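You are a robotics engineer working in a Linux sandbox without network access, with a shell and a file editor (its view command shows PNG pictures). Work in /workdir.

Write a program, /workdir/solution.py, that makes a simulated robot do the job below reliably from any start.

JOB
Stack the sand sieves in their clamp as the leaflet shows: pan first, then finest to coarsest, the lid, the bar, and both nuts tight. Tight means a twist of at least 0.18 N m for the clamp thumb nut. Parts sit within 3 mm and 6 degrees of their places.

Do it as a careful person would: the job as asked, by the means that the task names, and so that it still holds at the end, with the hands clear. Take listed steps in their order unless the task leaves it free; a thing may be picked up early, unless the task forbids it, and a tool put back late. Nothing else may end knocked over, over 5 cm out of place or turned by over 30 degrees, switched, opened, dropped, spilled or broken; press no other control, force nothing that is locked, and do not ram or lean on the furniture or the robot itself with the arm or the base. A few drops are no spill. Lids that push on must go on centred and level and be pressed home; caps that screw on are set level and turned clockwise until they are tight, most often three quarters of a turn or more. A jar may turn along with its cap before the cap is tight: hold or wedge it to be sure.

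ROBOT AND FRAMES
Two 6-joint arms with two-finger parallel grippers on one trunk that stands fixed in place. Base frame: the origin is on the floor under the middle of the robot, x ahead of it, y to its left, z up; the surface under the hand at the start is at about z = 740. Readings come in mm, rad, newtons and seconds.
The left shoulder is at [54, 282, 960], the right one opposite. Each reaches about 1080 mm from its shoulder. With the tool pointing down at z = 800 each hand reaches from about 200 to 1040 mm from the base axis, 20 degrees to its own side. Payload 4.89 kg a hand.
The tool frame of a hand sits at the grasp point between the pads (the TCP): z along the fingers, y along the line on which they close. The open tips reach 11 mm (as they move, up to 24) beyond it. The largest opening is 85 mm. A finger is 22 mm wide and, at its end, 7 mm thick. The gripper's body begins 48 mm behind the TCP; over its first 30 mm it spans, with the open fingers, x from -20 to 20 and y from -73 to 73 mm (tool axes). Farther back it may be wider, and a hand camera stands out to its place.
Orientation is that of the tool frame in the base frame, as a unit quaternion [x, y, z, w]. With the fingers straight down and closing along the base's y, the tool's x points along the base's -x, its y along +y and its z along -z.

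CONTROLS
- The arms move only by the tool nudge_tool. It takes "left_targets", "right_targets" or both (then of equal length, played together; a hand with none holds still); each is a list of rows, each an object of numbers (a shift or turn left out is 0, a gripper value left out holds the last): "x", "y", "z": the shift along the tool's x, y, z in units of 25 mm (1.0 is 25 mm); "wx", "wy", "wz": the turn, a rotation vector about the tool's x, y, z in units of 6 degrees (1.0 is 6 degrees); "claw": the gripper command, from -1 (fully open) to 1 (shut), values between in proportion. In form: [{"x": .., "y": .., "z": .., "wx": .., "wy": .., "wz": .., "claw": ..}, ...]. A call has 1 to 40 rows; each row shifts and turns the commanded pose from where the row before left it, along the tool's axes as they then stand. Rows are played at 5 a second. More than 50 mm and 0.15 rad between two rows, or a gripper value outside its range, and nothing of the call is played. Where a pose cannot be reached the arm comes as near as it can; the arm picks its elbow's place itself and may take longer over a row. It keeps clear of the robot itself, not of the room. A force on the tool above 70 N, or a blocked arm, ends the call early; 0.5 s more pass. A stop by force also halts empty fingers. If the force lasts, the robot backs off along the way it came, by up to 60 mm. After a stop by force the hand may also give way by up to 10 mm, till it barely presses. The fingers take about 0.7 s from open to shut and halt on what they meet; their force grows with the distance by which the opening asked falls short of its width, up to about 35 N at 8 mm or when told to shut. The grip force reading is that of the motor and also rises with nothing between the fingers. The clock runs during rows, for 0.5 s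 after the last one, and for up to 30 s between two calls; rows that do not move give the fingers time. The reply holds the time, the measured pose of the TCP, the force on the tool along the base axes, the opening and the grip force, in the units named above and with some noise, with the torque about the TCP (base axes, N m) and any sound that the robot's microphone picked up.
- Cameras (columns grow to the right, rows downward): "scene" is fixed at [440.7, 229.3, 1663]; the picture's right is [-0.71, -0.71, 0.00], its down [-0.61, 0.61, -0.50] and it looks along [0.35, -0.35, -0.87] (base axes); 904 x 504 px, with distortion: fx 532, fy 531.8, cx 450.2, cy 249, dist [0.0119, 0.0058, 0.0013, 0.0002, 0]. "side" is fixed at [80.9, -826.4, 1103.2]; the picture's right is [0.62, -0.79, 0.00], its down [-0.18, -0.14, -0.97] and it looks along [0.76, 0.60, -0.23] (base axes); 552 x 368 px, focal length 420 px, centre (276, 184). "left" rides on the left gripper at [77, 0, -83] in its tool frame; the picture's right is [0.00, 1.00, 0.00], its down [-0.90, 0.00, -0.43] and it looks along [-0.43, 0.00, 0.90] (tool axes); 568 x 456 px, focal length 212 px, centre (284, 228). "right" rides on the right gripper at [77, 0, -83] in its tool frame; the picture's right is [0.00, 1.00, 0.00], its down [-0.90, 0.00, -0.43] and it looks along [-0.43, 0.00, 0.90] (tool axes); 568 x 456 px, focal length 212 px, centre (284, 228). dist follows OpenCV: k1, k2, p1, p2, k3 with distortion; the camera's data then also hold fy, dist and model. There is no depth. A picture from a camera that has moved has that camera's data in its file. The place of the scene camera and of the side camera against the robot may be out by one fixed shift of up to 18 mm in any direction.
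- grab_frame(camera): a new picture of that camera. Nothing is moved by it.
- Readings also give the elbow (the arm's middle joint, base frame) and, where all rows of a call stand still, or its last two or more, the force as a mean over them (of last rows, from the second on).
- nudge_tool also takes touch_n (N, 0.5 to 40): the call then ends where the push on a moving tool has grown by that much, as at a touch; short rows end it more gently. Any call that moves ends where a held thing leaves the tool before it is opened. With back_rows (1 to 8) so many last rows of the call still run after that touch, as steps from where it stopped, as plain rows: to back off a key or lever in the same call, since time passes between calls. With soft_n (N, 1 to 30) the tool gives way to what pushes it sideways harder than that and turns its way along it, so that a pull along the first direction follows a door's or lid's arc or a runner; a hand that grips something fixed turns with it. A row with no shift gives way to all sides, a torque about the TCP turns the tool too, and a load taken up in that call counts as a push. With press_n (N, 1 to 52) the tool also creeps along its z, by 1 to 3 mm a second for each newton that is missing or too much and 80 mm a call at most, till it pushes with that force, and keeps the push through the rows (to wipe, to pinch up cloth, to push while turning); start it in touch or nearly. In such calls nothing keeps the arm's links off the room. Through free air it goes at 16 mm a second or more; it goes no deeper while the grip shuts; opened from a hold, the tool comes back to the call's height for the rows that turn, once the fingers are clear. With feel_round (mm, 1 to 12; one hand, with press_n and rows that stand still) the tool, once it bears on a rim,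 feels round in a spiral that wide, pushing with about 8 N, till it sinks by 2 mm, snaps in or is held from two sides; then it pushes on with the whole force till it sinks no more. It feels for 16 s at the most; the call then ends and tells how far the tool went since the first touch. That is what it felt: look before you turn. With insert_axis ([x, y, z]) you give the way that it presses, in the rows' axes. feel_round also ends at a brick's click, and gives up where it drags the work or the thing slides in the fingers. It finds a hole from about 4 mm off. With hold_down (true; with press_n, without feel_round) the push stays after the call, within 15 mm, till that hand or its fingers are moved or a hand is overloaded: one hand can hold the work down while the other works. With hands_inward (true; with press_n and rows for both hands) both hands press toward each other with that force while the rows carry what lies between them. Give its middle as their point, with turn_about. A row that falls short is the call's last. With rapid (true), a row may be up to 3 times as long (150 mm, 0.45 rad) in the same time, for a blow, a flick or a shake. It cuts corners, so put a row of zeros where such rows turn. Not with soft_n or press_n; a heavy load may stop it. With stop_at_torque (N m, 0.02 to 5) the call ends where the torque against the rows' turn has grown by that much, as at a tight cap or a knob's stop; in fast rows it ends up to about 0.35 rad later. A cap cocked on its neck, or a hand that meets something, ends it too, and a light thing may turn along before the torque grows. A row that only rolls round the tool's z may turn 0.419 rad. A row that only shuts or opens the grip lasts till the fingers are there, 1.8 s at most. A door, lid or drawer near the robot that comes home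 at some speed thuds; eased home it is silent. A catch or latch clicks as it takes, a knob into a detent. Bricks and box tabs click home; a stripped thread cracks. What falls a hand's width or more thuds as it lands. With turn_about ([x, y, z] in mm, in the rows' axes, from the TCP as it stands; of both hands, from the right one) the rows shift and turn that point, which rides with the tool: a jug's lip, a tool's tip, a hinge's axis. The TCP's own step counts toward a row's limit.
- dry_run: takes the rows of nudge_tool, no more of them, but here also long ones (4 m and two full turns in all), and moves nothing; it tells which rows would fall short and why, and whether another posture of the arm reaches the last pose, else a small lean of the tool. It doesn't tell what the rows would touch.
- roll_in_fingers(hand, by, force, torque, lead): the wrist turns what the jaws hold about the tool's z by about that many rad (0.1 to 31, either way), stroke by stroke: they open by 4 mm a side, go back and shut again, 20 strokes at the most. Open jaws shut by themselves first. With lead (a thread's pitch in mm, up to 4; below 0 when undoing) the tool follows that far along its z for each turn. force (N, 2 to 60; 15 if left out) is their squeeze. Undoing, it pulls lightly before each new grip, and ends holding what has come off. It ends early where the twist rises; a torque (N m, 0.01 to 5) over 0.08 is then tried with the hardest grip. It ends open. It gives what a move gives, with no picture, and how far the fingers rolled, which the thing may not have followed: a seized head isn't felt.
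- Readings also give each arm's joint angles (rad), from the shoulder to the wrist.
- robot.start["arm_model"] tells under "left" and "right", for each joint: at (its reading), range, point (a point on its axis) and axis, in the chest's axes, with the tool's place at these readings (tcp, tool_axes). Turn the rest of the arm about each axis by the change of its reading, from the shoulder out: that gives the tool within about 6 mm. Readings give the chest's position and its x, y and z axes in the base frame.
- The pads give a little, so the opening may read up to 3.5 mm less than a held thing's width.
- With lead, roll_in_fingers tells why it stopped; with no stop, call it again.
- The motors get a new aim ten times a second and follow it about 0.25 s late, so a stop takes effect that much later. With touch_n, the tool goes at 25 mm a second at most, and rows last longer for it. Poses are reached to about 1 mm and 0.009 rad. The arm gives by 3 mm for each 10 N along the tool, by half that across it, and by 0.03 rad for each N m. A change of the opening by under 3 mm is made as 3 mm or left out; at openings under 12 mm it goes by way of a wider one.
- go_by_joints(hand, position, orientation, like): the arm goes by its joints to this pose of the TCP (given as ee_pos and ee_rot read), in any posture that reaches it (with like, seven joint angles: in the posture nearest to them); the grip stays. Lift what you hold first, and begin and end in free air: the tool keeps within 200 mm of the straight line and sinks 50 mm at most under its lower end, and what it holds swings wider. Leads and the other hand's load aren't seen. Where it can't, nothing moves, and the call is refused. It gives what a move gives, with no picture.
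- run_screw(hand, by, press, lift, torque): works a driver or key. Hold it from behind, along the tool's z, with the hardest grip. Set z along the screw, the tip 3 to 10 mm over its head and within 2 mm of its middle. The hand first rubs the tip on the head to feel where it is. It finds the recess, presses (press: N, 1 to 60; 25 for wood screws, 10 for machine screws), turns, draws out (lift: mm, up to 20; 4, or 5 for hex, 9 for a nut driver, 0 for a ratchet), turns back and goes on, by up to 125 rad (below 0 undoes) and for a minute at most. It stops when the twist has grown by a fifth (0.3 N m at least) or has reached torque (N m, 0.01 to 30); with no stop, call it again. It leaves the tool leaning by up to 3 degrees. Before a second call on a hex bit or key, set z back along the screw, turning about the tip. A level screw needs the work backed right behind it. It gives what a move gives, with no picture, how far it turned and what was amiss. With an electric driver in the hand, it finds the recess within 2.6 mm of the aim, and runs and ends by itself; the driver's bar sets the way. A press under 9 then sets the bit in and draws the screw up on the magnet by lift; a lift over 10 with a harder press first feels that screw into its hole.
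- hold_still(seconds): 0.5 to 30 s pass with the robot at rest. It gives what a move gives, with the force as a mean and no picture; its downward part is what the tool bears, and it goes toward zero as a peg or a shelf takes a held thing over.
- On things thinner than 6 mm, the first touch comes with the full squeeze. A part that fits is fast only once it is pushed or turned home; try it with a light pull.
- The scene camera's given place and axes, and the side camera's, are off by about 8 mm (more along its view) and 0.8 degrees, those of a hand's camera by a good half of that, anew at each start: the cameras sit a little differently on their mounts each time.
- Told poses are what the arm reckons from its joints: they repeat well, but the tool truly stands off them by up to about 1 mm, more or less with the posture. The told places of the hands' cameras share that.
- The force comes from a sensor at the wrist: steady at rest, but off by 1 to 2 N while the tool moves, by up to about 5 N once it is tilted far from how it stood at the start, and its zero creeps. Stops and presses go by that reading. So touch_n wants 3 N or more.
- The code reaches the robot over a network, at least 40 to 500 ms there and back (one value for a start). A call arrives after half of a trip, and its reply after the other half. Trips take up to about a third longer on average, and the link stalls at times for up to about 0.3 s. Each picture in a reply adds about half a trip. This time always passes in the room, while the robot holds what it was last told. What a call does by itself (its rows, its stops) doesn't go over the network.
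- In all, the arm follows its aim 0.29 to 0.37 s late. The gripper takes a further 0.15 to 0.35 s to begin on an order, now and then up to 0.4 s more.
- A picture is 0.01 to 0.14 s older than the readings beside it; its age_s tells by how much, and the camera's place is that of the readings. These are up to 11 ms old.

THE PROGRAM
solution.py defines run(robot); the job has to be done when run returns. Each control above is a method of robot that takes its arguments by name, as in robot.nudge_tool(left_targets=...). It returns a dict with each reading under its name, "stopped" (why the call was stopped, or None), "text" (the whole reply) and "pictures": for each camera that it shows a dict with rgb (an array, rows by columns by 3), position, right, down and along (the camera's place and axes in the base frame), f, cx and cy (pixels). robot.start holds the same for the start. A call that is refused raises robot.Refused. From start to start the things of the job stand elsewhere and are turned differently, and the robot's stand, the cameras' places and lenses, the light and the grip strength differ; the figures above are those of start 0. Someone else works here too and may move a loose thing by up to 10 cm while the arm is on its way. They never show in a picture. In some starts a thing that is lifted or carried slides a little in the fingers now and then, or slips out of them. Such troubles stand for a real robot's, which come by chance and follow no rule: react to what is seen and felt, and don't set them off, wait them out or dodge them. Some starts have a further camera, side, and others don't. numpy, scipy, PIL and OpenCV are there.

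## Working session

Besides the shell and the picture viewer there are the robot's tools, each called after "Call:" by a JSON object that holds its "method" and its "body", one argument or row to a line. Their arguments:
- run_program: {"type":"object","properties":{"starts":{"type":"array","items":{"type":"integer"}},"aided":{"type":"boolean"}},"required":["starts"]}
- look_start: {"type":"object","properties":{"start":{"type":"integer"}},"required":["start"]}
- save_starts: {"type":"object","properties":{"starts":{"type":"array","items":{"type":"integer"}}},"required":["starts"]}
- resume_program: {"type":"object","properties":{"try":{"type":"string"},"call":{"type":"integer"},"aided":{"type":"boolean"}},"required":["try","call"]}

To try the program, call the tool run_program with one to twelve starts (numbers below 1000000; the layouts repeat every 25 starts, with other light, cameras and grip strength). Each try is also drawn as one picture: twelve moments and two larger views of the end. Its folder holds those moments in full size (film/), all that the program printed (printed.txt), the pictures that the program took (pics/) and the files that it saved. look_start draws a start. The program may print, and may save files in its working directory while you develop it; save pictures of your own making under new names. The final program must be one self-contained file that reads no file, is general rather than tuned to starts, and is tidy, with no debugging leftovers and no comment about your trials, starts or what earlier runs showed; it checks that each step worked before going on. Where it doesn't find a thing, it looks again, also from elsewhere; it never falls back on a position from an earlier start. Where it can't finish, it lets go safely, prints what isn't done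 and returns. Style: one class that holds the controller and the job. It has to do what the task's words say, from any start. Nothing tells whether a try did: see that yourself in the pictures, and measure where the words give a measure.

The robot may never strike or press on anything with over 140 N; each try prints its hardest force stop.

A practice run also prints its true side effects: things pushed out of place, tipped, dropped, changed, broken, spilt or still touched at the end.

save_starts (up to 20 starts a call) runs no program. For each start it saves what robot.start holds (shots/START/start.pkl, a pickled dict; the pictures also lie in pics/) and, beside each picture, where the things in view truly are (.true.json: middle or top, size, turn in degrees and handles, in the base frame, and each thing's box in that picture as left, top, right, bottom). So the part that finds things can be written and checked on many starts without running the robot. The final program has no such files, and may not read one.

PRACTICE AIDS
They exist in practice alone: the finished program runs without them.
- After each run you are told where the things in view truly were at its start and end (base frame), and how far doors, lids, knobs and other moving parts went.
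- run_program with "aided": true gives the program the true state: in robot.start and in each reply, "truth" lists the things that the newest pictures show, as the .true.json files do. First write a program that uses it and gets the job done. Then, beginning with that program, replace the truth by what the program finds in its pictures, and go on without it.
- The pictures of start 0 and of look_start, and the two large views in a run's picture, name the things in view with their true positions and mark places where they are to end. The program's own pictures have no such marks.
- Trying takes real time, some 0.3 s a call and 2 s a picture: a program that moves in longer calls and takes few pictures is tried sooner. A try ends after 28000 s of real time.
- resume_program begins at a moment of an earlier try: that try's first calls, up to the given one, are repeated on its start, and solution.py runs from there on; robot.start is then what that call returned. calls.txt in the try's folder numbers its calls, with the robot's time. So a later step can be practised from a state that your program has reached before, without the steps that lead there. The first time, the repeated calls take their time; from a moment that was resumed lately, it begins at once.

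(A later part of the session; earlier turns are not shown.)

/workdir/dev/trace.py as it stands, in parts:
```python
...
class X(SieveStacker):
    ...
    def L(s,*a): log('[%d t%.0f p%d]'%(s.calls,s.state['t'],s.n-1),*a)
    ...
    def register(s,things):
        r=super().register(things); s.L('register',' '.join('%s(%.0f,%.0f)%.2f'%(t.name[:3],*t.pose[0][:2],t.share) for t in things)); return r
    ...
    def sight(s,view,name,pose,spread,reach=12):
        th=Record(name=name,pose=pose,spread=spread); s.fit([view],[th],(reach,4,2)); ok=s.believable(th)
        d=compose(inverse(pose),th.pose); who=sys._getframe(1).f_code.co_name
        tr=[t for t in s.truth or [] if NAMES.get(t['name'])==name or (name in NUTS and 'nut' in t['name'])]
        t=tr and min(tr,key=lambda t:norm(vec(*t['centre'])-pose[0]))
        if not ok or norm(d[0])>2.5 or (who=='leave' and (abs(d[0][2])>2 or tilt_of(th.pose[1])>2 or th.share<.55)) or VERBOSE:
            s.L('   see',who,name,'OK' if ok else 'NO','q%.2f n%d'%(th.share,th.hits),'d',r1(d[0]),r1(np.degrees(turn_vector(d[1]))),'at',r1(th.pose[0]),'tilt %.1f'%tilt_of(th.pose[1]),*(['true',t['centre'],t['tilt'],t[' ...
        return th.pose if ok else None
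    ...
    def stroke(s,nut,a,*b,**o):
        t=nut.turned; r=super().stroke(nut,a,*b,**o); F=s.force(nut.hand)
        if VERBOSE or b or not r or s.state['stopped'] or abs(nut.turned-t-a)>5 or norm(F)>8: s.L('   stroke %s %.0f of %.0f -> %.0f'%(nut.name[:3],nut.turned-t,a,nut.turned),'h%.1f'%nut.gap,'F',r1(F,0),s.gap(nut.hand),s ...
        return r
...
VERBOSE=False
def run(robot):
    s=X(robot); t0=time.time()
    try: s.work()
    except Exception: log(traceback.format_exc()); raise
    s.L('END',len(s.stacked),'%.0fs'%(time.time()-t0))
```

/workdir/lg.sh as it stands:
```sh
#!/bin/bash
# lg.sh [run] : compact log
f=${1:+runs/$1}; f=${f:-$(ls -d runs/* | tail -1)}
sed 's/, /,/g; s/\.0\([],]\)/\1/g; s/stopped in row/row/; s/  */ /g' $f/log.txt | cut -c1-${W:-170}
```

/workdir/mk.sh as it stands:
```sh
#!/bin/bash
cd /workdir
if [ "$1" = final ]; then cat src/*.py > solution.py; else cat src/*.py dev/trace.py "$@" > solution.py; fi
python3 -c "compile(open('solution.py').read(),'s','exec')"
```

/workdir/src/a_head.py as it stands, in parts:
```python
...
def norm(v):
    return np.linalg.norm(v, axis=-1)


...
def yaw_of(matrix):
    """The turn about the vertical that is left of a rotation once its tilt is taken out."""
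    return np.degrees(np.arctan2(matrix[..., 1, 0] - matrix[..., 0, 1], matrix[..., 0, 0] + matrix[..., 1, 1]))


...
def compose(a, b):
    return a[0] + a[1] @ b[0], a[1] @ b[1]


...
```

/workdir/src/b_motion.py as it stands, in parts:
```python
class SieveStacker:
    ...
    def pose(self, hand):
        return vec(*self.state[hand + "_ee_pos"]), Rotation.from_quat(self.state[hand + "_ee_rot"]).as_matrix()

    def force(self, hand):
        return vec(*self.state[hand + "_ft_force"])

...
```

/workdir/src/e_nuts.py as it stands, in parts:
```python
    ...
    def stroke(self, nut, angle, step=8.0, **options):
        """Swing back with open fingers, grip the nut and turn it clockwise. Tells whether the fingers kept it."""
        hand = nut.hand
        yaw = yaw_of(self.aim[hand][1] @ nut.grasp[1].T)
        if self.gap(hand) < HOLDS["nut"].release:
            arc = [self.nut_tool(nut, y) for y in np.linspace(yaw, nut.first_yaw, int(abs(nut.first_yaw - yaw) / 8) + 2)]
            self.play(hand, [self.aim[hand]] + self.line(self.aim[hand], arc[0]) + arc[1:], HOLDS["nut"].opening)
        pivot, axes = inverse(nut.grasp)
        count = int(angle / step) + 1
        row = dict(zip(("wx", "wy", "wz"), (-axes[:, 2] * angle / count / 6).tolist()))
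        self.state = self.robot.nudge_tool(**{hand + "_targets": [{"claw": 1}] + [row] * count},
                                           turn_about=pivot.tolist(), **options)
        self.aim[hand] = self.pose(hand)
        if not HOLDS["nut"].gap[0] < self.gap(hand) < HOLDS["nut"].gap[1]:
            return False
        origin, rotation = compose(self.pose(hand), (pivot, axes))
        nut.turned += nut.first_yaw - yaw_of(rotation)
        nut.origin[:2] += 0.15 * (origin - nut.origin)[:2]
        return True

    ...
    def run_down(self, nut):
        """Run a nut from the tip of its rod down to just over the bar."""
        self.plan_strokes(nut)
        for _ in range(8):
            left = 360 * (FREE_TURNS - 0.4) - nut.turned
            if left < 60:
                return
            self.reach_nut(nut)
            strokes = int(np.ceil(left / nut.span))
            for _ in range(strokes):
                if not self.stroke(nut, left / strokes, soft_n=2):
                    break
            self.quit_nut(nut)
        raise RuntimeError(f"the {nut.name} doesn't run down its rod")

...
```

```bash
cd /workdir; for s in 100 101 102 104; do echo == $s; W=150 ./lg.sh 025_start$s | grep -v "PLAN\|lowered\|register.*cla"; done
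```

```text
== 100
[249 t416 p62] feel ['the right tool went since the first touch: [0.3,-0.1,-8.8]']
[280 t455 p71] STROKES first nut right lean 0 90.0 180.0
[312 t608 p74] see take second nut NO q0.04 n1 d [-1.3,7.2,0] [-0,-0,-0] at [914.6,132.3,740] tilt 0.0 true [994,146,747] 0 -104.0
[313 t609 p74] SEARCH second nut take gap 44.4
[317 t614 p76] register fir(993,145)0.98
[341 t647 p83] STROKES second nut right lean 10 100.0 170.0
[369 t796 p84] TIGHTEN
[375 t818 p85] stroke sec 30 of 30 -> 2156 h0.5 F [7,2,0] 28.1 None
[382 t840 p86] stroke fir 30 of 30 -> 2156 h0.6 F [6,-2,-0] 27.2 None
[389 t858 p87] stroke sec 1 of 30 -> 2267 h0.1 F [1,-0,-1] 27.2 the torque grew by th
[396 t878 p88] stroke fir 11 of 30 -> 2277 h0.2 F [0,-1,-0] 27.2 the torque grew by th
[403 t895 p89] stroke sec 1 of 30 -> 2378 h0.1 F [1,-1,-0] 27.2 the torque grew by th
[410 t914 p90] stroke fir 14 of 30 -> 2400 h0.3 F [2,-1,-0] 26.8 the torque grew by th
[412 t919 p90] END 9 1121s
== 101
[251 t411 p67] STROKES first nut right lean 0 100.0 180.0
[291 t576 p72] see watch_clamp clamp NO q0.00 n0 d [0,0,0] [0,0,0] at [862.7,-124.8,740] tilt 0.0 true [863,-125,841] 0 23.0
[294 t578 p73] see watch_clamp clamp NO q0.00 n0 d [0,0,0] [0,0,0] at [862.7,-124.8,740] tilt 0.0 true [863,-125,841] 0 23.0
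[298 t589 p73] feel ['the right tool went since the first touch: [0.8,0.3,-4.1]']
[303 t594 p75] see watch_clamp clamp NO q0.00 n0 d [0,0,0] [0,0,0] at [862.7,-124.8,740] tilt 0.0 true [863,-125,841] 0 23.0
[303 t594 p75] see watch_clamp bar NO q0.52 n36 d [0.2,0.3,-0] [-0,-0,-0] at [862.8,-124.4,897] tilt 0.0 true [862,-125,914] 0 -157.0
[303 t594 p75] STROKES second nut right lean 20 70.0 100.0
[317 t646 p76] stroke sec 95 of 96 -> 575 h5.9 F [3,7,2] 28.0 None
[319 t655 p76] stroke sec 94 of 96 -> 669 h5.9 F [4,9,1] 27.6 None
[321 t664 p76] stroke sec 95 of 96 -> 763 h5.9 F [5,11,2] 27.2 None
[323 t673 p76] stroke sec 93 of 96 -> 857 h5.9 F [4,10,1] 27.2 None
[325 t681 p76] stroke sec 95 of 96 -> 952 h5.9 F [2,9,2] 27.2 None
[327 t690 p76] stroke sec 95 of 96 -> 1047 h5.9 F [2,9,2] 27.6 None
[329 t699 p76] stroke sec 95 of 96 -> 1141 h5.9 F [3,10,1] 28.0 None
[331 t708 p76] stroke sec 93 of 96 -> 1235 h5.9 F [6,11,2] 27.6 None
[333 t716 p76] stroke sec 94 of 96 -> 1328 h5.9 F [6,10,0] 27.2 None
[335 t725 p76] stroke sec 94 of 96 -> 1423 h5.9 F [2,10,1] 27.2 None
[337 t733 p76] stroke sec 94 of 96 -> 1517 h5.9 F [4,10,2] 27.2 None
[341 t750 p76] stroke sec 94 of 96 -> 1705 h5.9 F [3,9,2] 28.0 None
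[343 t759 p76] stroke sec 94 of 96 -> 1800 h5.9 F [5,10,1] 28.0 None
[345 t768 p76] stroke sec 94 of 96 -> 1893 h5.9 F [6,11,1] 27.6 None
[347 t776 p76] stroke sec 96 of 96 -> 1989 h5.9 F [3,10,1] 27.2 None
[348 t778 p76] TIGHTEN
[350 t783 p77] see reach_nut second nut OK q0.80 n26 d [3.8,-2.6,-0.3] [-0,0,-0] at [932.4,-99.5,931.2] tilt 0.0 true [933,-99,938] 0 -130.0
[356 t802 p77] stroke sec 30 of 30 -> 2129 h0.2 F [-0,0,1] 27.6 None
[363 t826 p78] stroke fir 30 of 30 -> 2156 h0.5 F [0,-0,1] 27.6 None
[372 t849 p79] stroke sec 6 of 30 -> 2245 h0.1 F [-2,-0,2] 27.2 the torque grew by th
[379 t868 p80] stroke fir 1 of 30 -> 2267 h0.3 F [-0,-0,1] 28.0 the torque grew by th
[388 t890 p81] stroke sec 2 of 30 -> 2356 h-0.1 F [-0,0,0] 28.0 the torque grew by th
[395 t909 p82] stroke fir 1 of 30 -> 2377 h0.3 F [1,-0,1] 27.2 the torque grew by th
[397 t915 p82] END 9 1101s
== 102
[67 t139 p21] see check_load blue OK q0.55 n41 d [-2.1,0.2,1.5] [-0.7,-0.1,0] at [913.8,197.2,811.1] tilt 0.8 true [912,197,827] 1 -164.0
[177 t314 p39] see watch_clamp clamp OK q0.90 n82 d [-3.1,0.6,-0] [-0,0,0.1] at [855.7,-222.8,740] tilt 0.0 true [855,-223,841] 0 0.0
[320 t567 p68] feel ['the right tool went since the first touch: [0.7,0.4,-5.8]']
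[339 t599 p74] see watch_clamp clamp NO q0.00 n0 d [0,0,0] [0,0,0] at [855.7,-222.7,740] tilt 0.0 true [855,-223,841] 0 0.0
[342 t603 p75] see watch_clamp clamp NO q0.00 n0 d [0,0,0] [0,0,0] at [855.7,-222.7,740] tilt 0.0 true [855,-223,841] 0 0.0
[348 t617 p75] feel ['the right tool went since the first touch: [1.9,0.5,-5]']
[353 t623 p77] see watch_clamp clamp NO q0.00 n0 d [0,0,0] [0,0,0] at [855.7,-222.7,740] tilt 0.0 true [855,-223,841] 0 0.0
[353 t623 p77] STROKES first nut right lean 20 80.0 130.0
[363 t666 p78] stroke fir 128 of 126 -> 508 h6.0 F [-5,-8,1] 28.1 None
[365 t677 p78] stroke fir 128 of 126 -> 637 h6.0 F [-6,-10,0] 27.4 None
[367 t688 p78] stroke fir 129 of 126 -> 766 h6.0 F [-9,-11,0] 27.4 None
[369 t698 p78] stroke fir 130 of 126 -> 896 h6.0 F [-10,-13,0] 28.1 None
[371 t709 p78] stroke fir 129 of 126 -> 1025 h6.0 F [-10,-13,0] 27.7 None
[373 t720 p78] stroke fir 129 of 126 -> 1154 h6.0 F [-11,-13,1] 27.4 None
[375 t732 p78] stroke fir 129 of 126 -> 1283 h6.0 F [-9,-10,1] 27.7 None
[377 t742 p78] stroke fir 128 of 126 -> 1411 h6.0 F [-5,-10,1] 28.1 None
[379 t753 p78] stroke fir 127 of 126 -> 1538 h6.0 F [-5,-8,1] 27.4 None
[381 t764 p78] stroke fir 128 of 126 -> 1666 h6.0 F [-6,-8,1] 27.4 None
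[383 t774 p78] stroke fir 126 of 126 -> 1792 h6.0 F [-5,-6,1] 27.7 None
[411 t833 p85] STROKES second nut right lean 0 90.0 180.0
[438 t981 p86] TIGHTEN
[444 t1004 p87] stroke sec 30 of 30 -> 2156 h0.5 F [4,-0,1] 28.1 None
[451 t1029 p88] stroke fir 30 of 30 -> 2184 h0.5 F [5,-3,1] 27.7 None
[458 t1050 p89] stroke sec 1 of 30 -> 2266 h0.0 F [0,-1,1] 28.1 the torque grew by th
[465 t1072 p90] stroke fir 21 of 30 -> 2317 h-0.1 F [0,-1,1] 27.4 the torque grew by th
[472 t1092 p91] stroke sec 1 of 30 -> 2377 h0.3 F [0,-1,1] 27.7 the torque grew by th
[479 t1111 p92] stroke fir 0 of 30 -> 2428 h0.2 F [1,-1,0] 27.7 the torque grew by th
[481 t1118 p92] END 9 1318s
== 104
[255 t492 p65] feel ['the right tool went since the first touch: [0.1,0.6,-4.9]']
[260 t498 p67] STROKES first nut right lean 0 100.0 180.0
[309 t692 p73] feel ['the right tool went since the first touch: [1.6,0.4,-4.8]']
[314 t698 p75] STROKES second nut right lean 0 90.0 180.0
[341 t848 p76] TIGHTEN
[347 t872 p77] stroke sec 30 of 30 -> 2156 h0.7 F [0,-1,-1] 27.6 None
[354 t896 p78] stroke fir 30 of 30 -> 2156 h0.4 F [5,-1,0] 27.6 None
[361 t916 p79] stroke sec 2 of 30 -> 2267 h0.2 F [0,-0,0] 27.9 the torque grew by th
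[368 t935 p80] stroke fir 1 of 30 -> 2266 h0.1 F [0,0,-0] 27.9 the torque grew by th
[375 t954 p81] stroke sec 1 of 30 -> 2378 h0.2 F [1,-1,0] 27.9 the torque grew by th
[382 t973 p82] stroke fir 1 of 30 -> 2377 h-0.1 F [1,-1,-0] 27.2 the torque grew by th
[384 t980 p82] END 9 1165s
```

View /workdir/runs/025_start102/film.png

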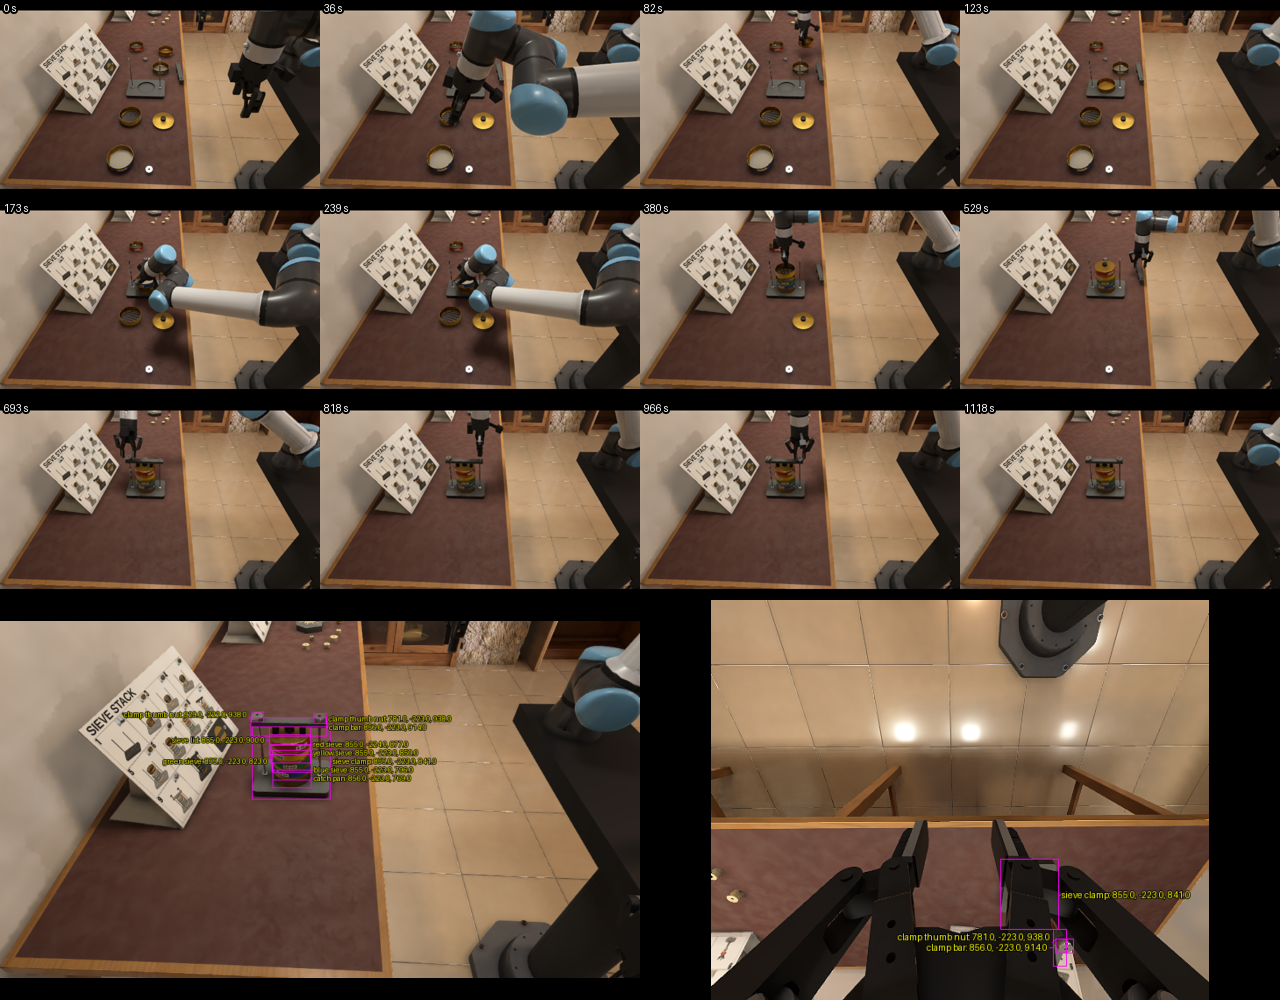

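```bash
cd /workdir; python3 - <<'E'
p='src/e_nuts.py'; s=open(p).read()
s=s.replace('''        origin, rotation = compose(self.pose(hand), (pivot, axes))
        nut.turned += nut.first_yaw - yaw_of(rotation)
        nut.origin[:2] += 0.15 * (origin - nut.origin)[:2]
''','''        nut.turned += nut.first_yaw - yaw_of(self.pose(hand)[1] @ axes)
''')
s=s.replace("if not self.stroke(nut, left / strokes, soft_n=2):","if not self.stroke(nut, left / strokes, soft_n=2) or norm(self.force(nut.hand)) > 10:")
s=s.replace("        for _ in range(8):\n            left","        for _ in range(25):\n            left")
open(p,'w').write(s)
p='dev/trace.py'; s=open(p).read()
s=s.replace("if not ok or norm(d[0])","if (not ok and not(name=='clamp' and th.hits==0 and 'bar' in s.stacked)) or norm(d[0])")
s=s.replace("if VERBOSE or b or not r or s.state['stopped'] or abs(nut.turned-t-a)>5 or","if b: s.tests=getattr(s,'tests','')+('%.0f'%(nut.turned-t) if s.state['stopped'] else '-')+' '\n        if VERBOSE or not r or (not b and (s.state['stopped'] or abs(nut.turned-t-a)>5)) or")
s=s.replace("s.L('END',len(s.stacked),","s.L('END',len(s.stacked),getattr(s,'tests',''),")
open(p,'w').write(s)
E
cat > rv.sh <<'E'
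#!/bin/bash
# rv.sh NNN : short review of a batch
for d in runs/$1_*; do echo "== $(basename $d)"; W=${W:-140} ./lg.sh $(basename $d) | grep -v "PLAN\|lowered\|register.*cla\|feel \|STROKES\|TIGHTEN" | head -${H:-14}; done
E
chmod +x rv.sh; ./mk.sh; df -h . | tail -1; du -sh runs
```

```text
/dev/vda        252G  3.2G   78G   4% /
1.6G	runs
```

Call:
{"method": "run_program", "body": {
  "starts": [103,105,106,108,109,110,111,112,113,114,115,116],
  "aided": true
}}

```text
start 103: the program ran to its end; ended at 859 s after 386 calls; force stops 0; side effects: none; picture: runs/026_start103/film.png
truly, at the start (base frame, mm): sieve clamp middle [765.0, -236.0, 841.0], turned -98.0 degrees; catch pan middle [692.0, -456.0, 757.0], turned -74.0 degrees; blue sieve middle [832.0, -29.0, 757.0], turned -63.0 degrees; green sieve middle [717.0, -628.0, 757.0], turned 14.0 degrees; yellow sieve middle [694.0, 243.0, 757.0], turned -85.0 degrees; red sieve middle [872.0, -564.0, 757.0], turned -135.0 degrees; sieve lid middle [678.0, 52.0, 753.0], turned -78.0 degrees; clamp bar middle [637.0, -186.0, 757.0], turned 101.0 degrees; clamp thumb nut middle [819.0, 99.0, 747.0], turned -1.0 degrees; clamp thumb nut middle [921.0, -398.0, 747.0], turned 60.0 degrees
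truly, at the end (base frame, mm): sieve clamp middle [764.0, -236.0, 841.0], turned -98.0 degrees; catch pan middle [764.0, -236.0, 769.0], turned 24.0 degrees; blue sieve middle [765.0, -236.0, 796.0], turned -58.0 degrees; green sieve middle [765.0, -236.0, 823.0], turned 124.0 degrees; yellow sieve middle [765.0, -236.0, 850.0], turned -5.0 degrees; red sieve middle [764.0, -236.0, 877.0], turned -79.0 degrees; sieve lid middle [763.0, -236.0, 900.0], turned -77.0 degrees; clamp bar middle [764.0, -236.0, 914.0], turned -98.0 degrees; clamp thumb nut middle [775.0, -163.0, 938.0], turned -47.0 degrees; clamp thumb nut middle [754.0, -309.0, 938.0], turned 2.0 degrees
The sieves are stacked, and both nuts held against a twist of 0.22 N m.

start 105: the program ran to its end; ended at 909 s after 413 calls; force stops 0; side effects: none; picture: runs/026_start105/film.png
truly, at the start (base frame, mm): sieve clamp middle [856.0, -112.0, 841.0], turned 80.0 degrees; catch pan middle [782.0, -339.0, 757.0], turned -104.0 degrees; blue sieve middle [709.0, 246.0, 757.0], turned 137.0 degrees; green sieve middle [784.0, -593.0, 757.0], turned 102.0 degrees; yellow sieve middle [934.0, 248.0, 757.0], turned -48.0 degrees; red sieve middle [975.0, -337.0, 757.0], turned -16.0 degrees; sieve lid middle [751.0, 86.0, 753.0], turned -69.0 degrees; clamp bar middle [665.0, -137.0, 757.0], turned 104.0 degrees; clamp thumb nut middle [623.0, 4.0, 747.0], turned 146.0 degrees; clamp thumb nut middle [674.0, -358.0, 747.0], turned -85.0 degrees
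truly, at the end (base frame, mm): sieve clamp middle [856.0, -112.0, 841.0], turned 80.0 degrees; catch pan middle [855.0, -112.0, 769.0], turned -21.0 degrees; blue sieve middle [855.0, -112.0, 796.0], turned 149.0 degrees; green sieve middle [855.0, -112.0, 823.0], turned -159.0 degrees; yellow sieve middle [855.0, -112.0, 850.0], turned -108.0 degrees; red sieve middle [855.0, -111.0, 877.0], turned -36.0 degrees; sieve lid middle [855.0, -112.0, 900.0], turned -59.0 degrees; clamp bar middle [855.0, -112.0, 914.0], turned -100.0 degrees; clamp thumb nut middle [869.0, -39.0, 938.0], turned 23.0 degrees; clamp thumb nut middle [842.0, -184.0, 938.0], turned -166.0 degrees
The sieves are stacked, and both nuts held against a twist of 0.22 N m.

start 106: the program ran to its end; ended at 1087 s after 461 calls; force stops 0; side effects: none; picture: runs/026_start106/film.png
truly, at the start (base frame, mm): sieve clamp middle [888.0, -162.0, 841.0], turned 131.0 degrees; catch pan middle [744.0, -404.0, 757.0], turned 80.0 degrees; blue sieve middle [898.0, 67.0, 757.0], turned -56.0 degrees; green sieve middle [735.0, -586.0, 757.0], turned 112.0 degrees; yellow sieve middle [713.0, 95.0, 757.0], turned 99.0 degrees; red sieve middle [911.0, -369.0, 757.0], turned -145.0 degrees; sieve lid middle [1063.0, 209.0, 753.0], turned 31.0 degrees; clamp bar middle [696.0, -182.0, 757.0], turned -110.0 degrees; clamp thumb nut middle [768.0, -7.0, 747.0], turned 169.0 degrees; clamp thumb nut middle [842.0, -554.0, 747.0], turned 31.0 degrees
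truly, at the end (base frame, mm): sieve clamp middle [898.0, -159.0, 841.0], turned 136.0 degrees; catch pan middle [898.0, -159.0, 769.0], turned 33.0 degrees; blue sieve middle [898.0, -158.0, 796.0], turned -33.0 degrees; green sieve middle [898.0, -158.0, 823.0], turned 89.0 degrees; yellow sieve middle [898.0, -157.0, 850.0], turned 24.0 degrees; red sieve middle [898.0, -157.0, 877.0], turned -146.0 degrees; sieve lid middle [898.0, -158.0, 900.0], turned 5.0 degrees; clamp bar middle [897.0, -160.0, 914.0], turned 136.0 degrees; clamp thumb nut middle [845.0, -107.0, 938.0], turned 98.0 degrees; clamp thumb nut middle [951.0, -211.0, 938.0], turned 22.0 degrees
The sieves are stacked, and both nuts held against a twist of 0.22 N m.

start 108: the program ran to its end; ended at 854 s after 371 calls; force stops 0; side effects: none; picture: runs/026_start108/film.png
truly, at the start (base frame, mm): sieve clamp middle [834.0, -194.0, 841.0], turned -83.0 degrees; catch pan middle [677.0, -392.0, 757.0], turned 90.0 degrees; blue sieve middle [867.0, 157.0, 757.0], turned 101.0 degrees; green sieve middle [705.0, -597.0, 757.0], turned -91.0 degrees; yellow sieve middle [708.0, 211.0, 757.0], turned 44.0 degrees; red sieve middle [882.0, -439.0, 757.0], turned -100.0 degrees; sieve lid middle [680.0, 61.0, 753.0], turned 86.0 degrees; clamp bar middle [717.0, -166.0, 757.0], turned 94.0 degrees; clamp thumb nut middle [802.0, 7.0, 747.0], turned 145.0 degrees; clamp thumb nut middle [828.0, -344.0, 747.0], turned 8.0 degrees
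truly, at the end (base frame, mm): sieve clamp middle [834.0, -194.0, 841.0], turned -83.0 degrees; catch pan middle [834.0, -194.0, 769.0], turned 24.0 degrees; blue sieve middle [834.0, -194.0, 796.0], turned 102.0 degrees; green sieve middle [835.0, -193.0, 823.0], turned -143.0 degrees; yellow sieve middle [834.0, -193.0, 850.0], turned -53.0 degrees; red sieve middle [834.0, -194.0, 877.0], turned -48.0 degrees; sieve lid middle [834.0, -195.0, 900.0], turned 97.0 degrees; clamp bar middle [834.0, -193.0, 914.0], turned -83.0 degrees; clamp thumb nut middle [842.0, -267.0, 938.0], turned 60.0 degrees; clamp thumb nut middle [826.0, -120.0, 938.0], turned 40.0 degrees
The sieves are stacked, and both nuts held against a twist of 0.22 N m.

start 109: the program ran to its end; ended at 892 s after 420 calls; force stops 0; side effects: none; picture: runs/026_start109/film.png
truly, at the start (base frame, mm): sieve clamp middle [889.0, -196.0, 841.0], turned -106.0 degrees; catch pan middle [728.0, -489.0, 757.0], turned -30.0 degrees; blue sieve middle [891.0, 55.0, 757.0], turned -69.0 degrees; green sieve middle [912.0, -597.0, 757.0], turned 86.0 degrees; yellow sieve middle [655.0, 149.0, 757.0], turned 8.0 degrees; red sieve middle [902.0, -405.0, 757.0], turned 32.0 degrees; sieve lid middle [654.0, -1.0, 753.0], turned -94.0 degrees; clamp bar middle [696.0, -172.0, 757.0], turned 143.0 degrees; clamp thumb nut middle [758.0, 74.0, 747.0], turned 65.0 degrees; clamp thumb nut middle [709.0, -322.0, 747.0], turned 91.0 degrees
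truly, at the end (base frame, mm): sieve clamp middle [889.0, -195.0, 841.0], turned -106.0 degrees; catch pan middle [889.0, -196.0, 769.0], turned 59.0 degrees; blue sieve middle [888.0, -196.0, 796.0], turned -83.0 degrees; green sieve middle [888.0, -196.0, 823.0], turned 169.0 degrees; yellow sieve middle [888.0, -195.0, 850.0], turned 36.0 degrees; red sieve middle [889.0, -196.0, 877.0], turned 73.0 degrees; sieve lid middle [888.0, -196.0, 900.0], turned -94.0 degrees; clamp bar middle [888.0, -194.0, 914.0], turned -106.0 degrees; clamp thumb nut middle [910.0, -124.0, 938.0], turned -23.0 degrees; clamp thumb nut middle [868.0, -266.0, 938.0], turned 46.0 degrees
The sieves are stacked, and both nuts held against a twist of 0.22 N m.

start 110: the program ran to its end; ended at 976 s after 470 calls; force stops 0; side effects: none; picture: runs/026_start110/film.png
truly, at the start (base frame, mm): sieve clamp middle [921.0, -237.0, 841.0], turned -87.0 degrees; catch pan middle [758.0, -430.0, 757.0], turned 134.0 degrees; blue sieve middle [947.0, 30.0, 757.0], turned -120.0 degrees; green sieve middle [853.0, -632.0, 757.0], turned -28.0 degrees; yellow sieve middle [751.0, 186.0, 757.0], turned -158.0 degrees; red sieve middle [965.0, -436.0, 757.0], turned -18.0 degrees; sieve lid middle [773.0, -26.0, 753.0], turned 62.0 degrees; clamp bar middle [767.0, -242.0, 757.0], turned -53.0 degrees; clamp thumb nut middle [948.0, 181.0, 747.0], turned -170.0 degrees; clamp thumb nut middle [964.0, -543.0, 747.0], turned -126.0 degrees
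truly, at the end (base frame, mm): sieve clamp middle [920.0, -235.0, 841.0], turned -88.0 degrees; catch pan middle [920.0, -235.0, 769.0], turned -121.0 degrees; blue sieve middle [920.0, -235.0, 796.0], turned -111.0 degrees; green sieve middle [920.0, -234.0, 823.0], turned 76.0 degrees; yellow sieve middle [920.0, -234.0, 850.0], turned 135.0 degrees; red sieve middle [920.0, -234.0, 877.0], turned -40.0 degrees; sieve lid middle [920.0, -235.0, 900.0], turned 96.0 degrees; clamp bar middle [920.0, -236.0, 914.0], turned 92.0 degrees; clamp thumb nut middle [923.0, -309.0, 938.0], turned 67.0 degrees; clamp thumb nut middle [917.0, -161.0, 938.0], turned -125.0 degrees
The sieves are stacked, and both nuts held against a twist of 0.22 N m.

start 111: the program ran to its end; ended at 987 s after 374 calls; force stops 0; side effects: none; picture: runs/026_start111/film.png
truly, at the start (base frame, mm): sieve clamp middle [841.0, -167.0, 841.0], turned -87.0 degrees; catch pan middle [688.0, -431.0, 757.0], turned 72.0 degrees; blue sieve middle [802.0, 37.0, 757.0], turned 4.0 degrees; green sieve middle [776.0, -621.0, 757.0], turned 4.0 degrees; yellow sieve middle [740.0, 265.0, 757.0], turned -80.0 degrees; red sieve middle [857.0, -435.0, 757.0], turned 48.0 degrees; sieve lid middle [674.0, 94.0, 753.0], turned 83.0 degrees; clamp bar middle [683.0, -139.0, 757.0], turned -68.0 degrees; clamp thumb nut middle [911.0, 47.0, 747.0], turned -161.0 degrees; clamp thumb nut middle [930.0, -560.0, 747.0], turned -102.0 degrees
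truly, at the end (base frame, mm): sieve clamp middle [841.0, -167.0, 841.0], turned -87.0 degrees; catch pan middle [841.0, -167.0, 769.0], turned -180.0 degrees; blue sieve middle [840.0, -168.0, 796.0], turned 67.0 degrees; green sieve middle [839.0, -168.0, 823.0], turned 114.0 degrees; yellow sieve middle [840.0, -168.0, 850.0], turned -79.0 degrees; red sieve middle [840.0, -169.0, 877.0], turned 100.0 degrees; sieve lid middle [840.0, -169.0, 900.0], turned 93.0 degrees; clamp bar middle [841.0, -166.0, 914.0], turned 93.0 degrees; clamp thumb nut middle [838.0, -93.0, 938.0], turned 126.0 degrees; clamp thumb nut middle [845.0, -241.0, 938.0], turned -172.0 degrees
The sieves are stacked, and both nuts held against a twist of 0.22 N m.

start 112: the program ran to its end; ended at 1129 s after 454 calls; force stops 0; side effects: none; picture: runs/026_start112/film.png
truly, at the start (base frame, mm): sieve clamp middle [903.0, -264.0, 841.0], turned 9.0 degrees; catch pan middle [799.0, -509.0, 757.0], turned -18.0 degrees; blue sieve middle [852.0, -59.0, 757.0], turned 141.0 degrees; green sieve middle [761.0, -747.0, 757.0], turned 90.0 degrees; yellow sieve middle [745.0, 109.0, 757.0], turned 143.0 degrees; red sieve middle [966.0, -464.0, 757.0], turned -151.0 degrees; sieve lid middle [701.0, -81.0, 753.0], turned -70.0 degrees; clamp bar middle [778.0, -416.0, 757.0], turned -2.0 degrees; clamp thumb nut middle [871.0, 116.0, 747.0], turned 105.0 degrees; clamp thumb nut middle [762.0, -609.0, 747.0], turned 82.0 degrees
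truly, at the end (base frame, mm): sieve clamp middle [903.0, -264.0, 841.0], turned 9.0 degrees; catch pan middle [902.0, -264.0, 769.0], turned 4.0 degrees; blue sieve middle [902.0, -263.0, 796.0], turned 128.0 degrees; green sieve middle [902.0, -264.0, 823.0], turned 121.0 degrees; yellow sieve middle [902.0, -264.0, 850.0], turned 114.0 degrees; red sieve middle [901.0, -264.0, 877.0], turned -118.0 degrees; sieve lid middle [901.0, -264.0, 900.0], turned -85.0 degrees; clamp bar middle [902.0, -264.0, 914.0], turned 9.0 degrees; clamp thumb nut middle [976.0, -253.0, 938.0], turned 10.0 degrees; clamp thumb nut middle [830.0, -275.0, 938.0], turned 74.0 degrees
The sieves are stacked, and both nuts held against a twist of 0.22 N m.

start 113: the program ran to its end; ended at 1055 s after 463 calls; force stops 0; side effects: none; picture: runs/026_start113/film.png
truly, at the start (base frame, mm): sieve clamp middle [907.0, -184.0, 841.0], turned -128.0 degrees; catch pan middle [738.0, -378.0, 757.0], turned -85.0 degrees; blue sieve middle [886.0, 50.0, 757.0], turned -165.0 degrees; green sieve middle [745.0, -569.0, 757.0], turned 82.0 degrees; yellow sieve middle [789.0, 193.0, 757.0], turned 6.0 degrees; red sieve middle [985.0, -391.0, 757.0], turned 163.0 degrees; sieve lid middle [694.0, 42.0, 753.0], turned 5.0 degrees; clamp bar middle [742.0, -140.0, 757.0], turned -84.0 degrees; clamp thumb nut middle [999.0, 198.0, 747.0], turned -134.0 degrees; clamp thumb nut middle [899.0, -623.0, 747.0], turned -150.0 degrees
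truly, at the end (base frame, mm): sieve clamp middle [907.0, -184.0, 841.0], turned -129.0 degrees; catch pan middle [908.0, -184.0, 769.0], turned -43.0 degrees; blue sieve middle [908.0, -184.0, 796.0], turned 173.0 degrees; green sieve middle [908.0, -184.0, 823.0], turned 139.0 degrees; yellow sieve middle [908.0, -183.0, 850.0], turned -40.0 degrees; red sieve middle [907.0, -184.0, 877.0], turned 172.0 degrees; sieve lid middle [907.0, -184.0, 900.0], turned -17.0 degrees; clamp bar middle [907.0, -184.0, 914.0], turned -128.0 degrees; clamp thumb nut middle [953.0, -126.0, 938.0], turned 122.0 degrees; clamp thumb nut middle [861.0, -242.0, 938.0], turned 156.0 degrees
The sieves are stacked, and both nuts held against a twist of 0.22 N m.

start 114: the program ran to its end; ended at 868 s after 395 calls; force stops 0; side effects: none; picture: runs/026_start114/film.png
truly, at the start (base frame, mm): sieve clamp middle [815.0, -250.0, 841.0], turned -90.0 degrees; catch pan middle [698.0, -494.0, 757.0], turned -61.0 degrees; blue sieve middle [831.0, -70.0, 757.0], turned -88.0 degrees; green sieve middle [700.0, -649.0, 757.0], turned 162.0 degrees; yellow sieve middle [662.0, 189.0, 757.0], turned 35.0 degrees; red sieve middle [857.0, -463.0, 757.0], turned -177.0 degrees; sieve lid middle [657.0, 10.0, 753.0], turned 160.0 degrees; clamp bar middle [673.0, -389.0, 757.0], turned 176.0 degrees; clamp thumb nut middle [843.0, 126.0, 747.0], turned 68.0 degrees; clamp thumb nut middle [688.0, -306.0, 747.0], turned -167.0 degrees
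truly, at the end (base frame, mm): sieve clamp middle [815.0, -250.0, 841.0], turned -90.0 degrees; catch pan middle [815.0, -250.0, 769.0], turned 113.0 degrees; blue sieve middle [815.0, -250.0, 796.0], turned -12.0 degrees; green sieve middle [815.0, -250.0, 823.0], turned -79.0 degrees; yellow sieve middle [814.0, -249.0, 850.0], turned 82.0 degrees; red sieve middle [815.0, -250.0, 877.0], turned -122.0 degrees; sieve lid middle [815.0, -251.0, 900.0], turned 170.0 degrees; clamp bar middle [814.0, -250.0, 914.0], turned -90.0 degrees; clamp thumb nut middle [815.0, -324.0, 938.0], turned -86.0 degrees; clamp thumb nut middle [815.0, -176.0, 938.0], turned 139.0 degrees
The sieves are stacked, and both nuts held against a twist of 0.22 N m.

start 115: the program ran to its end; ended at 935 s after 413 calls; force stops 0; side effects: none; picture: runs/026_start115/film.png
truly, at the start (base frame, mm): sieve clamp middle [824.0, -169.0, 841.0], turned -96.0 degrees; catch pan middle [716.0, -373.0, 757.0], turned -74.0 degrees; blue sieve middle [930.0, 92.0, 757.0], turned -173.0 degrees; green sieve middle [838.0, -545.0, 757.0], turned 37.0 degrees; yellow sieve middle [734.0, 291.0, 757.0], turned -31.0 degrees; red sieve middle [997.0, -358.0, 757.0], turned 93.0 degrees; sieve lid middle [770.0, 112.0, 753.0], turned 46.0 degrees; clamp bar middle [698.0, -130.0, 757.0], turned -94.0 degrees; clamp thumb nut middle [886.0, 259.0, 747.0], turned -38.0 degrees; clamp thumb nut middle [878.0, -378.0, 747.0], turned 86.0 degrees
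truly, at the end (base frame, mm): sieve clamp middle [824.0, -169.0, 841.0], turned -96.0 degrees; catch pan middle [824.0, -169.0, 769.0], turned 3.0 degrees; blue sieve middle [824.0, -169.0, 796.0], turned 139.0 degrees; green sieve middle [824.0, -168.0, 823.0], turned 133.0 degrees; yellow sieve middle [824.0, -168.0, 850.0], turned -60.0 degrees; red sieve middle [823.0, -169.0, 877.0], turned 91.0 degrees; sieve lid middle [823.0, -169.0, 900.0], turned 47.0 degrees; clamp bar middle [824.0, -169.0, 914.0], turned 84.0 degrees; clamp thumb nut middle [832.0, -95.0, 938.0], turned -158.0 degrees; clamp thumb nut middle [816.0, -242.0, 938.0], turned -7.0 degrees
The sieves are stacked, and both nuts held against a twist of 0.22 N m.

start 116: the program ran to its end; ended at 922 s after 442 calls; force stops 0; side effects: none; picture: runs/026_start116/film.png
truly, at the start (base frame, mm): sieve clamp middle [913.0, -143.0, 841.0], turned 86.0 degrees; catch pan middle [707.0, -370.0, 757.0], turned -12.0 degrees; blue sieve middle [950.0, 57.0, 757.0], turned -90.0 degrees; green sieve middle [950.0, -554.0, 757.0], turned -88.0 degrees; yellow sieve middle [750.0, 283.0, 757.0], turned -14.0 degrees; red sieve middle [898.0, -365.0, 757.0], turned -13.0 degrees; sieve lid middle [746.0, 58.0, 753.0], turned 148.0 degrees; clamp bar middle [742.0, -133.0, 757.0], turned -101.0 degrees; clamp thumb nut middle [881.0, 190.0, 747.0], turned -142.0 degrees; clamp thumb nut middle [820.0, -518.0, 747.0], turned -21.0 degrees
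truly, at the end (base frame, mm): sieve clamp middle [913.0, -143.0, 841.0], turned 86.0 degrees; catch pan middle [913.0, -144.0, 769.0], turned 58.0 degrees; blue sieve middle [913.0, -145.0, 796.0], turned -123.0 degrees; green sieve middle [913.0, -144.0, 823.0], turned 0.0 degrees; yellow sieve middle [913.0, -144.0, 850.0], turned -58.0 degrees; red sieve middle [913.0, -144.0, 877.0], turned 18.0 degrees; sieve lid middle [912.0, -145.0, 900.0], turned 158.0 degrees; clamp bar middle [913.0, -143.0, 914.0], turned -94.0 degrees; clamp thumb nut middle [918.0, -69.0, 938.0], turned 161.0 degrees; clamp thumb nut middle [907.0, -217.0, 938.0], turned -72.0 degrees
The sieves are stacked, and both nuts held against a twist of 0.22 N m.
```

```bash
cd /workdir; ./rv.sh 026
```

```text
== 026_start103
[36 t67 p14] see check_load pan OK q0.73 n34 d [-0.3,0.4,-3.9] [0.1,0.1,0] at [691.6,-455.1,806.1] tilt 0.3 true [691,-456,823] 0 -74.0
[39 t74 p15] see check_load pan NO q0.30 n13 d [-1.7,0.5,-5.2] [-0.5,0.8,-0] at [763.9,-236.3,953.8] tilt 1.1 true [765,-234,965] 3 24.0
[39 t74 p15] see check_load pan OK q0.69 n34 d [0.5,0.5,-12.2] [1.1,0.4,0] at [764.3,-234.2,946.7] tilt 1.4 true [765,-234,965] 3 24.0
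[386 t859 p83] END 9 - - 13 11 13 12 1022s
== 026_start105
[42 t77 p15] see check_load pan OK q0.65 n27 d [0.1,0.3,-6.7] [0.4,0.2,0] at [856.1,-111.8,952.2] tilt 0.8 true [856,-112,969] 1 -21.0
[168 t282 p44] see check_load red OK q0.71 n34 d [0.1,0.1,-2.8] [0.1,0.3,0] at [855.7,-111.7,957.1] tilt 0.4 true [855,-112,973] 1 -35.0
[196 t321 p49] STOP rise row 4 (right hand): the held thing left the tool; the commanded pose is now the measured one F [-0.6,0.2,-0.9] gap 
[198 t324 p49] SEARCH lid check_load gap 36.0
[346 t684 p81] stroke sec 123 of 126 -> 751 h6.1 F [3,8,-0] 27.6 None
[348 t694 p81] stroke sec 122 of 126 -> 873 h6.1 F [7,13,-0] 27.6 None
[367 t776 p82] stroke sec 126 of 127 -> 1890 h3.6 F [3,9,1] 27.2 None
[369 t787 p82] stroke sec 124 of 127 -> 2014 h3.6 F [3,10,0] 27.6 None
[413 t909 p88] END 9 - - 2 1 1 2 1074s
== 026_start106
[57 t126 p25] see take pan NO q0.00 n0 d [-0.5,-2.7,-0] [0,-0,0] at [745.8,-405.9,740] tilt 0.0 true [762,-322,757] 0 80.0
[58 t128 p25] SEARCH pan take gap 24.4
[104 t208 p37] see check_load blue OK q0.78 n52 d [-1.1,0.7,3.1] [0.3,-0.2,0] at [899.3,67.6,813] tilt 0.3 true [899,68,828] 1 -56.0
[306 t561 p84] stroke fir 123 of 119 -> 243 h6.0 F [-2,-9,-1] 26.8 None
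[308 t571 p84] stroke fir 124 of 119 -> 368 h6.0 F [-4,-9,-3] 27.2 None
[311 t579 p85] see reach_nut first nut OK q0.66 n21 d [3.7,1.2,0.4] [-0,0,0] at [940.8,-216.1,936.3] tilt 0.0 true [940,-217,943] 0 50.0
[313 t586 p85] stroke fir 121 of 118 -> 488 h5.3 F [-4,-8,0] 27.2 None
[315 t596 p85] stroke fir 121 of 118 -> 609 h5.3 F [-5,-10,0] 27.2 None
[320 t612 p86] stroke fir 120 of 117 -> 729 h4.5 F [-2,-8,0] 27.2 None
[322 t622 p86] stroke fir 124 of 117 -> 853 h4.5 F [-4,-10,-2] 27.2 None
[325 t630 p87] see reach_nut first nut OK q0.76 n25 d [2.8,1.1,0.4] [0,-0,0] at [944.2,-214.4,935.1] tilt 0.0 true [943,-215,941] 0 -69.0
[327 t638 p87] stroke fir 118 of 116 -> 971 h4.1 F [-3,-8,1] 27.2 None
[329 t648 p87] stroke fir 121 of 116 -> 1092 h4.1 F [-4,-11,-2] 27.2 None
[336 t674 p88] stroke fir 122 of 115 -> 1331 h3.2 F [-2,-9,-3] 27.2 None
== 026_start108
[127 t216 p35] see check_load yellow OK q0.77 n41 d [2.5,0.6,0.3] [-0.3,-1.3,-0] at [711,213,810.1] tilt 1.3 true [710,212,827] 0 42.0
[371 t854 p82] END 9 - - 15 10 16 15 1025s
== 026_start109
[42 t76 p15] see check_load pan OK q0.67 n30 d [0.4,0.2,-3.4] [0.3,0.2,-0] at [889.3,-195.1,955.5] tilt 0.3 true [890,-196,973] 0 58.0
[108 t179 p29] see check_load green OK q0.71 n34 d [0.7,0.2,-2.7] [0.2,-1.1,0] at [889,-195,957.8] tilt 1.1 true [889,-197,975] 1 171.0
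[337 t616 p76] stroke sec 122 of 119 -> 241 h5.8 F [-6,-8,-0] 28.0 None
[339 t626 p76] stroke sec 123 of 119 -> 365 h5.8 F [-10,-13,-1] 28.0 None
[348 t660 p77] stroke sec 123 of 118 -> 728 h4.9 F [-7,-11,-1] 27.2 None
[363 t721 p78] stroke sec 121 of 117 -> 1443 h4.0 F [-7,-12,-2] 27.2 None
[376 t774 p79] stroke sec 111 of 115 -> 2011 h2.0 F [5,12,-0] 27.5 None
[420 t892 p85] END 9 - - 0 0 1 1 1097s
== 026_start110
[94 t154 p25] see watch_clamp clamp NO q0.52 n59 d [-0.2,-0.4,0] [-0,-0,-0] at [922.2,-235.7,740] tilt 0.0 true [921,-237,841] 0 -87.0
[253 t384 p59] see check_load bar OK q0.68 n56 d [4.3,0.2,2.2] [-0.1,-2.2,-0.4] at [920.5,-230.9,902.2] tilt 2.3 true [922,-236,917] 4 93.0
[263 t400 p61] see check_load bar OK q0.73 n58 d [-4.3,-0.2,-0.9] [0.2,2.4,0.2] at [920.9,-234.8,897.8] tilt 1.0 true [922,-237,915] 1 93.0
[301 t479 p70] stroke fir 130 of 126 -> 513 h6.0 F [-6,-11,-0] 27.2 None
[308 t504 p71] stroke fir 128 of 125 -> 768 h4.6 F [-6,-8,-0] 28.1 None
[310 t514 p71] stroke fir 130 of 125 -> 898 h4.6 F [-11,-11,-1] 27.2 None
[317 t539 p72] stroke fir 128 of 124 -> 1151 h3.3 F [-6,-10,-0] 28.1 None
[324 t564 p73] stroke fir 127 of 124 -> 1404 h2.7 F [-7,-10,0] 27.2 None
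[331 t589 p74] stroke fir 127 of 122 -> 1656 h1.9 F [-9,-12,0] 27.2 None
[336 t604 p75] stroke fir 124 of 120 -> 1780 h1.2 F [-5,-10,-1] 27.2 None
[341 t619 p76] stroke fir 121 of 118 -> 1901 h0.8 F [-6,-7,-0] 27.2 None
[343 t628 p76] stroke fir 124 of 118 -> 2025 h0.8 F [-12,-13,1] 27.2 None
[373 t680 p81] see take second nut OK q0.90 n29 d [-2.8,0.7,-0] [0,-0,-0] at [757.9,121.7,740] tilt 0.0 true [758,121,747] 0 177.0
[438 t891 p90] stroke fir 113 of 110 -> 2138 h0.3 F [-7,-9,0] 27.2 None
== 026_start111
[374 t987 p82] END 9 - - 6 9 7 1 1127s
== 026_start112
[39 t86 p15] see check_load pan OK q0.88 n44 d [0.9,0.4,-2.8] [0.1,-1.2,-0] at [902.5,-263.3,956.9] tilt 1.4 true [902,-264,974] 2 4.0
[101 t203 p27] STOP rise row 4 (right hand): the held thing left the tool; the commanded pose is now the measured one F [-0.1,0.5,-0.8] gap 
[103 t206 p27] SEARCH green check_load gap 14.0
[107 t213 p29] register fir(762,-610)0.98 gre(760,-747)0.92 bar(1046,-409)0.56
[225 t429 p58] see take bar NO q0.28 n24 d [-1.7,-10.4,0] [0,0,1] at [1056.9,-410,740] tilt 0.0 true [778,-416,757] 0 -2.0
[226 t431 p58] SEARCH bar take gap 44.0
[230 t439 p60] register 
[232 t446 p61] register fir(762,-610)0.97 bar(729,-415)0.69 bar(705,-414)0.61
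[234 t451 p62] see take bar NO q0.54 n56 d [5.8,-0.7,0] [0,-0,-0] at [722.7,-413.8,740] tilt 0.0 true [778,-416,757] 0 -2.0
[235 t453 p62] SEARCH bar take gap 44.4
[247 t476 p66] STOP rise row 4 (right hand): the held thing left the tool; the commanded pose is now the measured one F [0.1,0.4,-1.2] gap 0
[249 t480 p66] SEARCH bar check_load gap 36.0
[253 t486 p68] register fir(762,-610)0.98 bar(779,-411)0.97
[454 t1129 p97] END 9 - - 1 0 1 1 1271s
== 026_start113
[31 t63 p13] see take pan NO q0.02 n1 d [1.5,5.1,0] [-0,-0,0] at [740.3,-372.6,740] tilt 0.0 true [785,-348,757] 0 -85.0
[32 t64 p13] SEARCH pan take gap 24.3
[130 t231 p38] STOP rise row 4 (right hand): the held thing left the tool; the commanded pose is now the measured one F [0.2,-0.5,0.7] gap 0
[132 t234 p38] SEARCH yellow check_load gap 14.0
[136 t240 p40] register fir(999,197)0.98 lid(694,42)0.89 yel(791,193)0.79
[209 t355 p58] see check_load lid OK q0.84 n44 d [-0.2,0,-6.5] [0.6,0.3,-0] at [907.9,-183,955] tilt 0.2 true [907,-184,969] 0 -16.0
[337 t677 p82] see take second nut OK q0.86 n28 d [-3.4,0.3,-0] [0,0,-0] at [717.6,100.3,740] tilt 0.0 true [718,100,747] 0 -149.0
[368 t736 p89] stroke sec 98 of 96 -> 293 h5.8 F [-5,-7,0] 28.1 None
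[372 t754 p89] stroke sec 100 of 96 -> 491 h5.8 F [-6,-14,-1] 27.3 None
[389 t819 p90] stroke sec 94 of 95 -> 1152 h4.6 F [-1,8,-0] 27.5 None
[391 t827 p90] stroke sec 93 of 95 -> 1246 h4.6 F [1,9,0] 28.1 None
[393 t836 p90] stroke sec 93 of 95 -> 1338 h4.6 F [0,10,-1] 28.1 None
[395 t844 p90] stroke sec 93 of 95 -> 1431 h4.6 F [3,12,-0] 27.5 None
[406 t886 p91] stroke sec 95 of 98 -> 1818 h2.0 F [-0,10,0] 28.1 None
== 026_start114
[395 t868 p82] END 9 - - 1 4 11 6 1060s
== 026_start115
[72 t131 p21] see check_load blue OK q0.87 n57 d [0.2,0.7,3] [0.4,-0.1,-0] at [929.7,92.3,813.3] tilt 0.4 true [930,93,829] 1 -175.0
[168 t285 p42] see check_load red OK q0.84 n53 d [2.5,0.2,-0.4] [-0.7,-0.2,-0] at [998.8,-355.8,809] tilt 0.7 true [998,-356,827] 0 95.0
[231 t382 p55] STOP rise row 4 (right hand): the held thing left the tool; the commanded pose is now the measured one F [-0.4,0.4,-0.1] gap 
[233 t385 p55] SEARCH bar check_load gap 35.9
[237 t393 p57] register fir(877,-377)0.97 bar(700,-123)0.95
[413 t935 p86] END 9 - - 1 1 1 3 1096s
== 026_start116
[62 t105 p20] see take blue NO q0.03 n2 d [3.9,15.2,0] [0,0,-0] at [955.4,74.1,740] tilt 0.0 true [966,118,757] 0 -90.0
[63 t106 p20] SEARCH blue take gap 23.9
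[77 t129 p25] see check_load blue OK q0.57 n44 d [-3.3,-0.1,0.4] [0.4,1.4,-0] at [965.5,119.3,810.1] tilt 1.6 true [965,118,827] 1 -88.0
[99 t163 p29] see watch_clamp clamp NO q0.40 n42 d [0.2,0.6,-0] [-0,-0,0.1] at [913.9,-145.2,740] tilt 0.0 true [913,-143,841] 0 86.0
[114 t190 p33] see watch_clamp clamp OK q0.90 n82 d [2.8,0.6,0] [-0,0,0.4] at [914.2,-142.6,740] tilt 0.0 true [913,-143,841] 0 86.0
[292 t468 p72] stroke fir 90 of 88 -> 532 h6.0 F [-4,-7,1] 27.3 None
[294 t476 p72] stroke fir 89 of 88 -> 621 h6.0 F [-2,-8,2] 27.3 None
[296 t485 p72] stroke fir 90 of 88 -> 712 h6.0 F [-0,-8,0] 27.3 None
[298 t493 p72] stroke fir 91 of 88 -> 802 h6.0 F [-4,-13,1] 26.8 None
[323 t580 p73] stroke fir 89 of 87 -> 1766 h3.9 F [-2,-8,1] 27.3 None
[325 t588 p73] stroke fir 90 of 87 -> 1856 h3.9 F [-4,-12,0] 27.3 None
[442 t922 p88] END 9 - - 17 7 18 15 1136s
```

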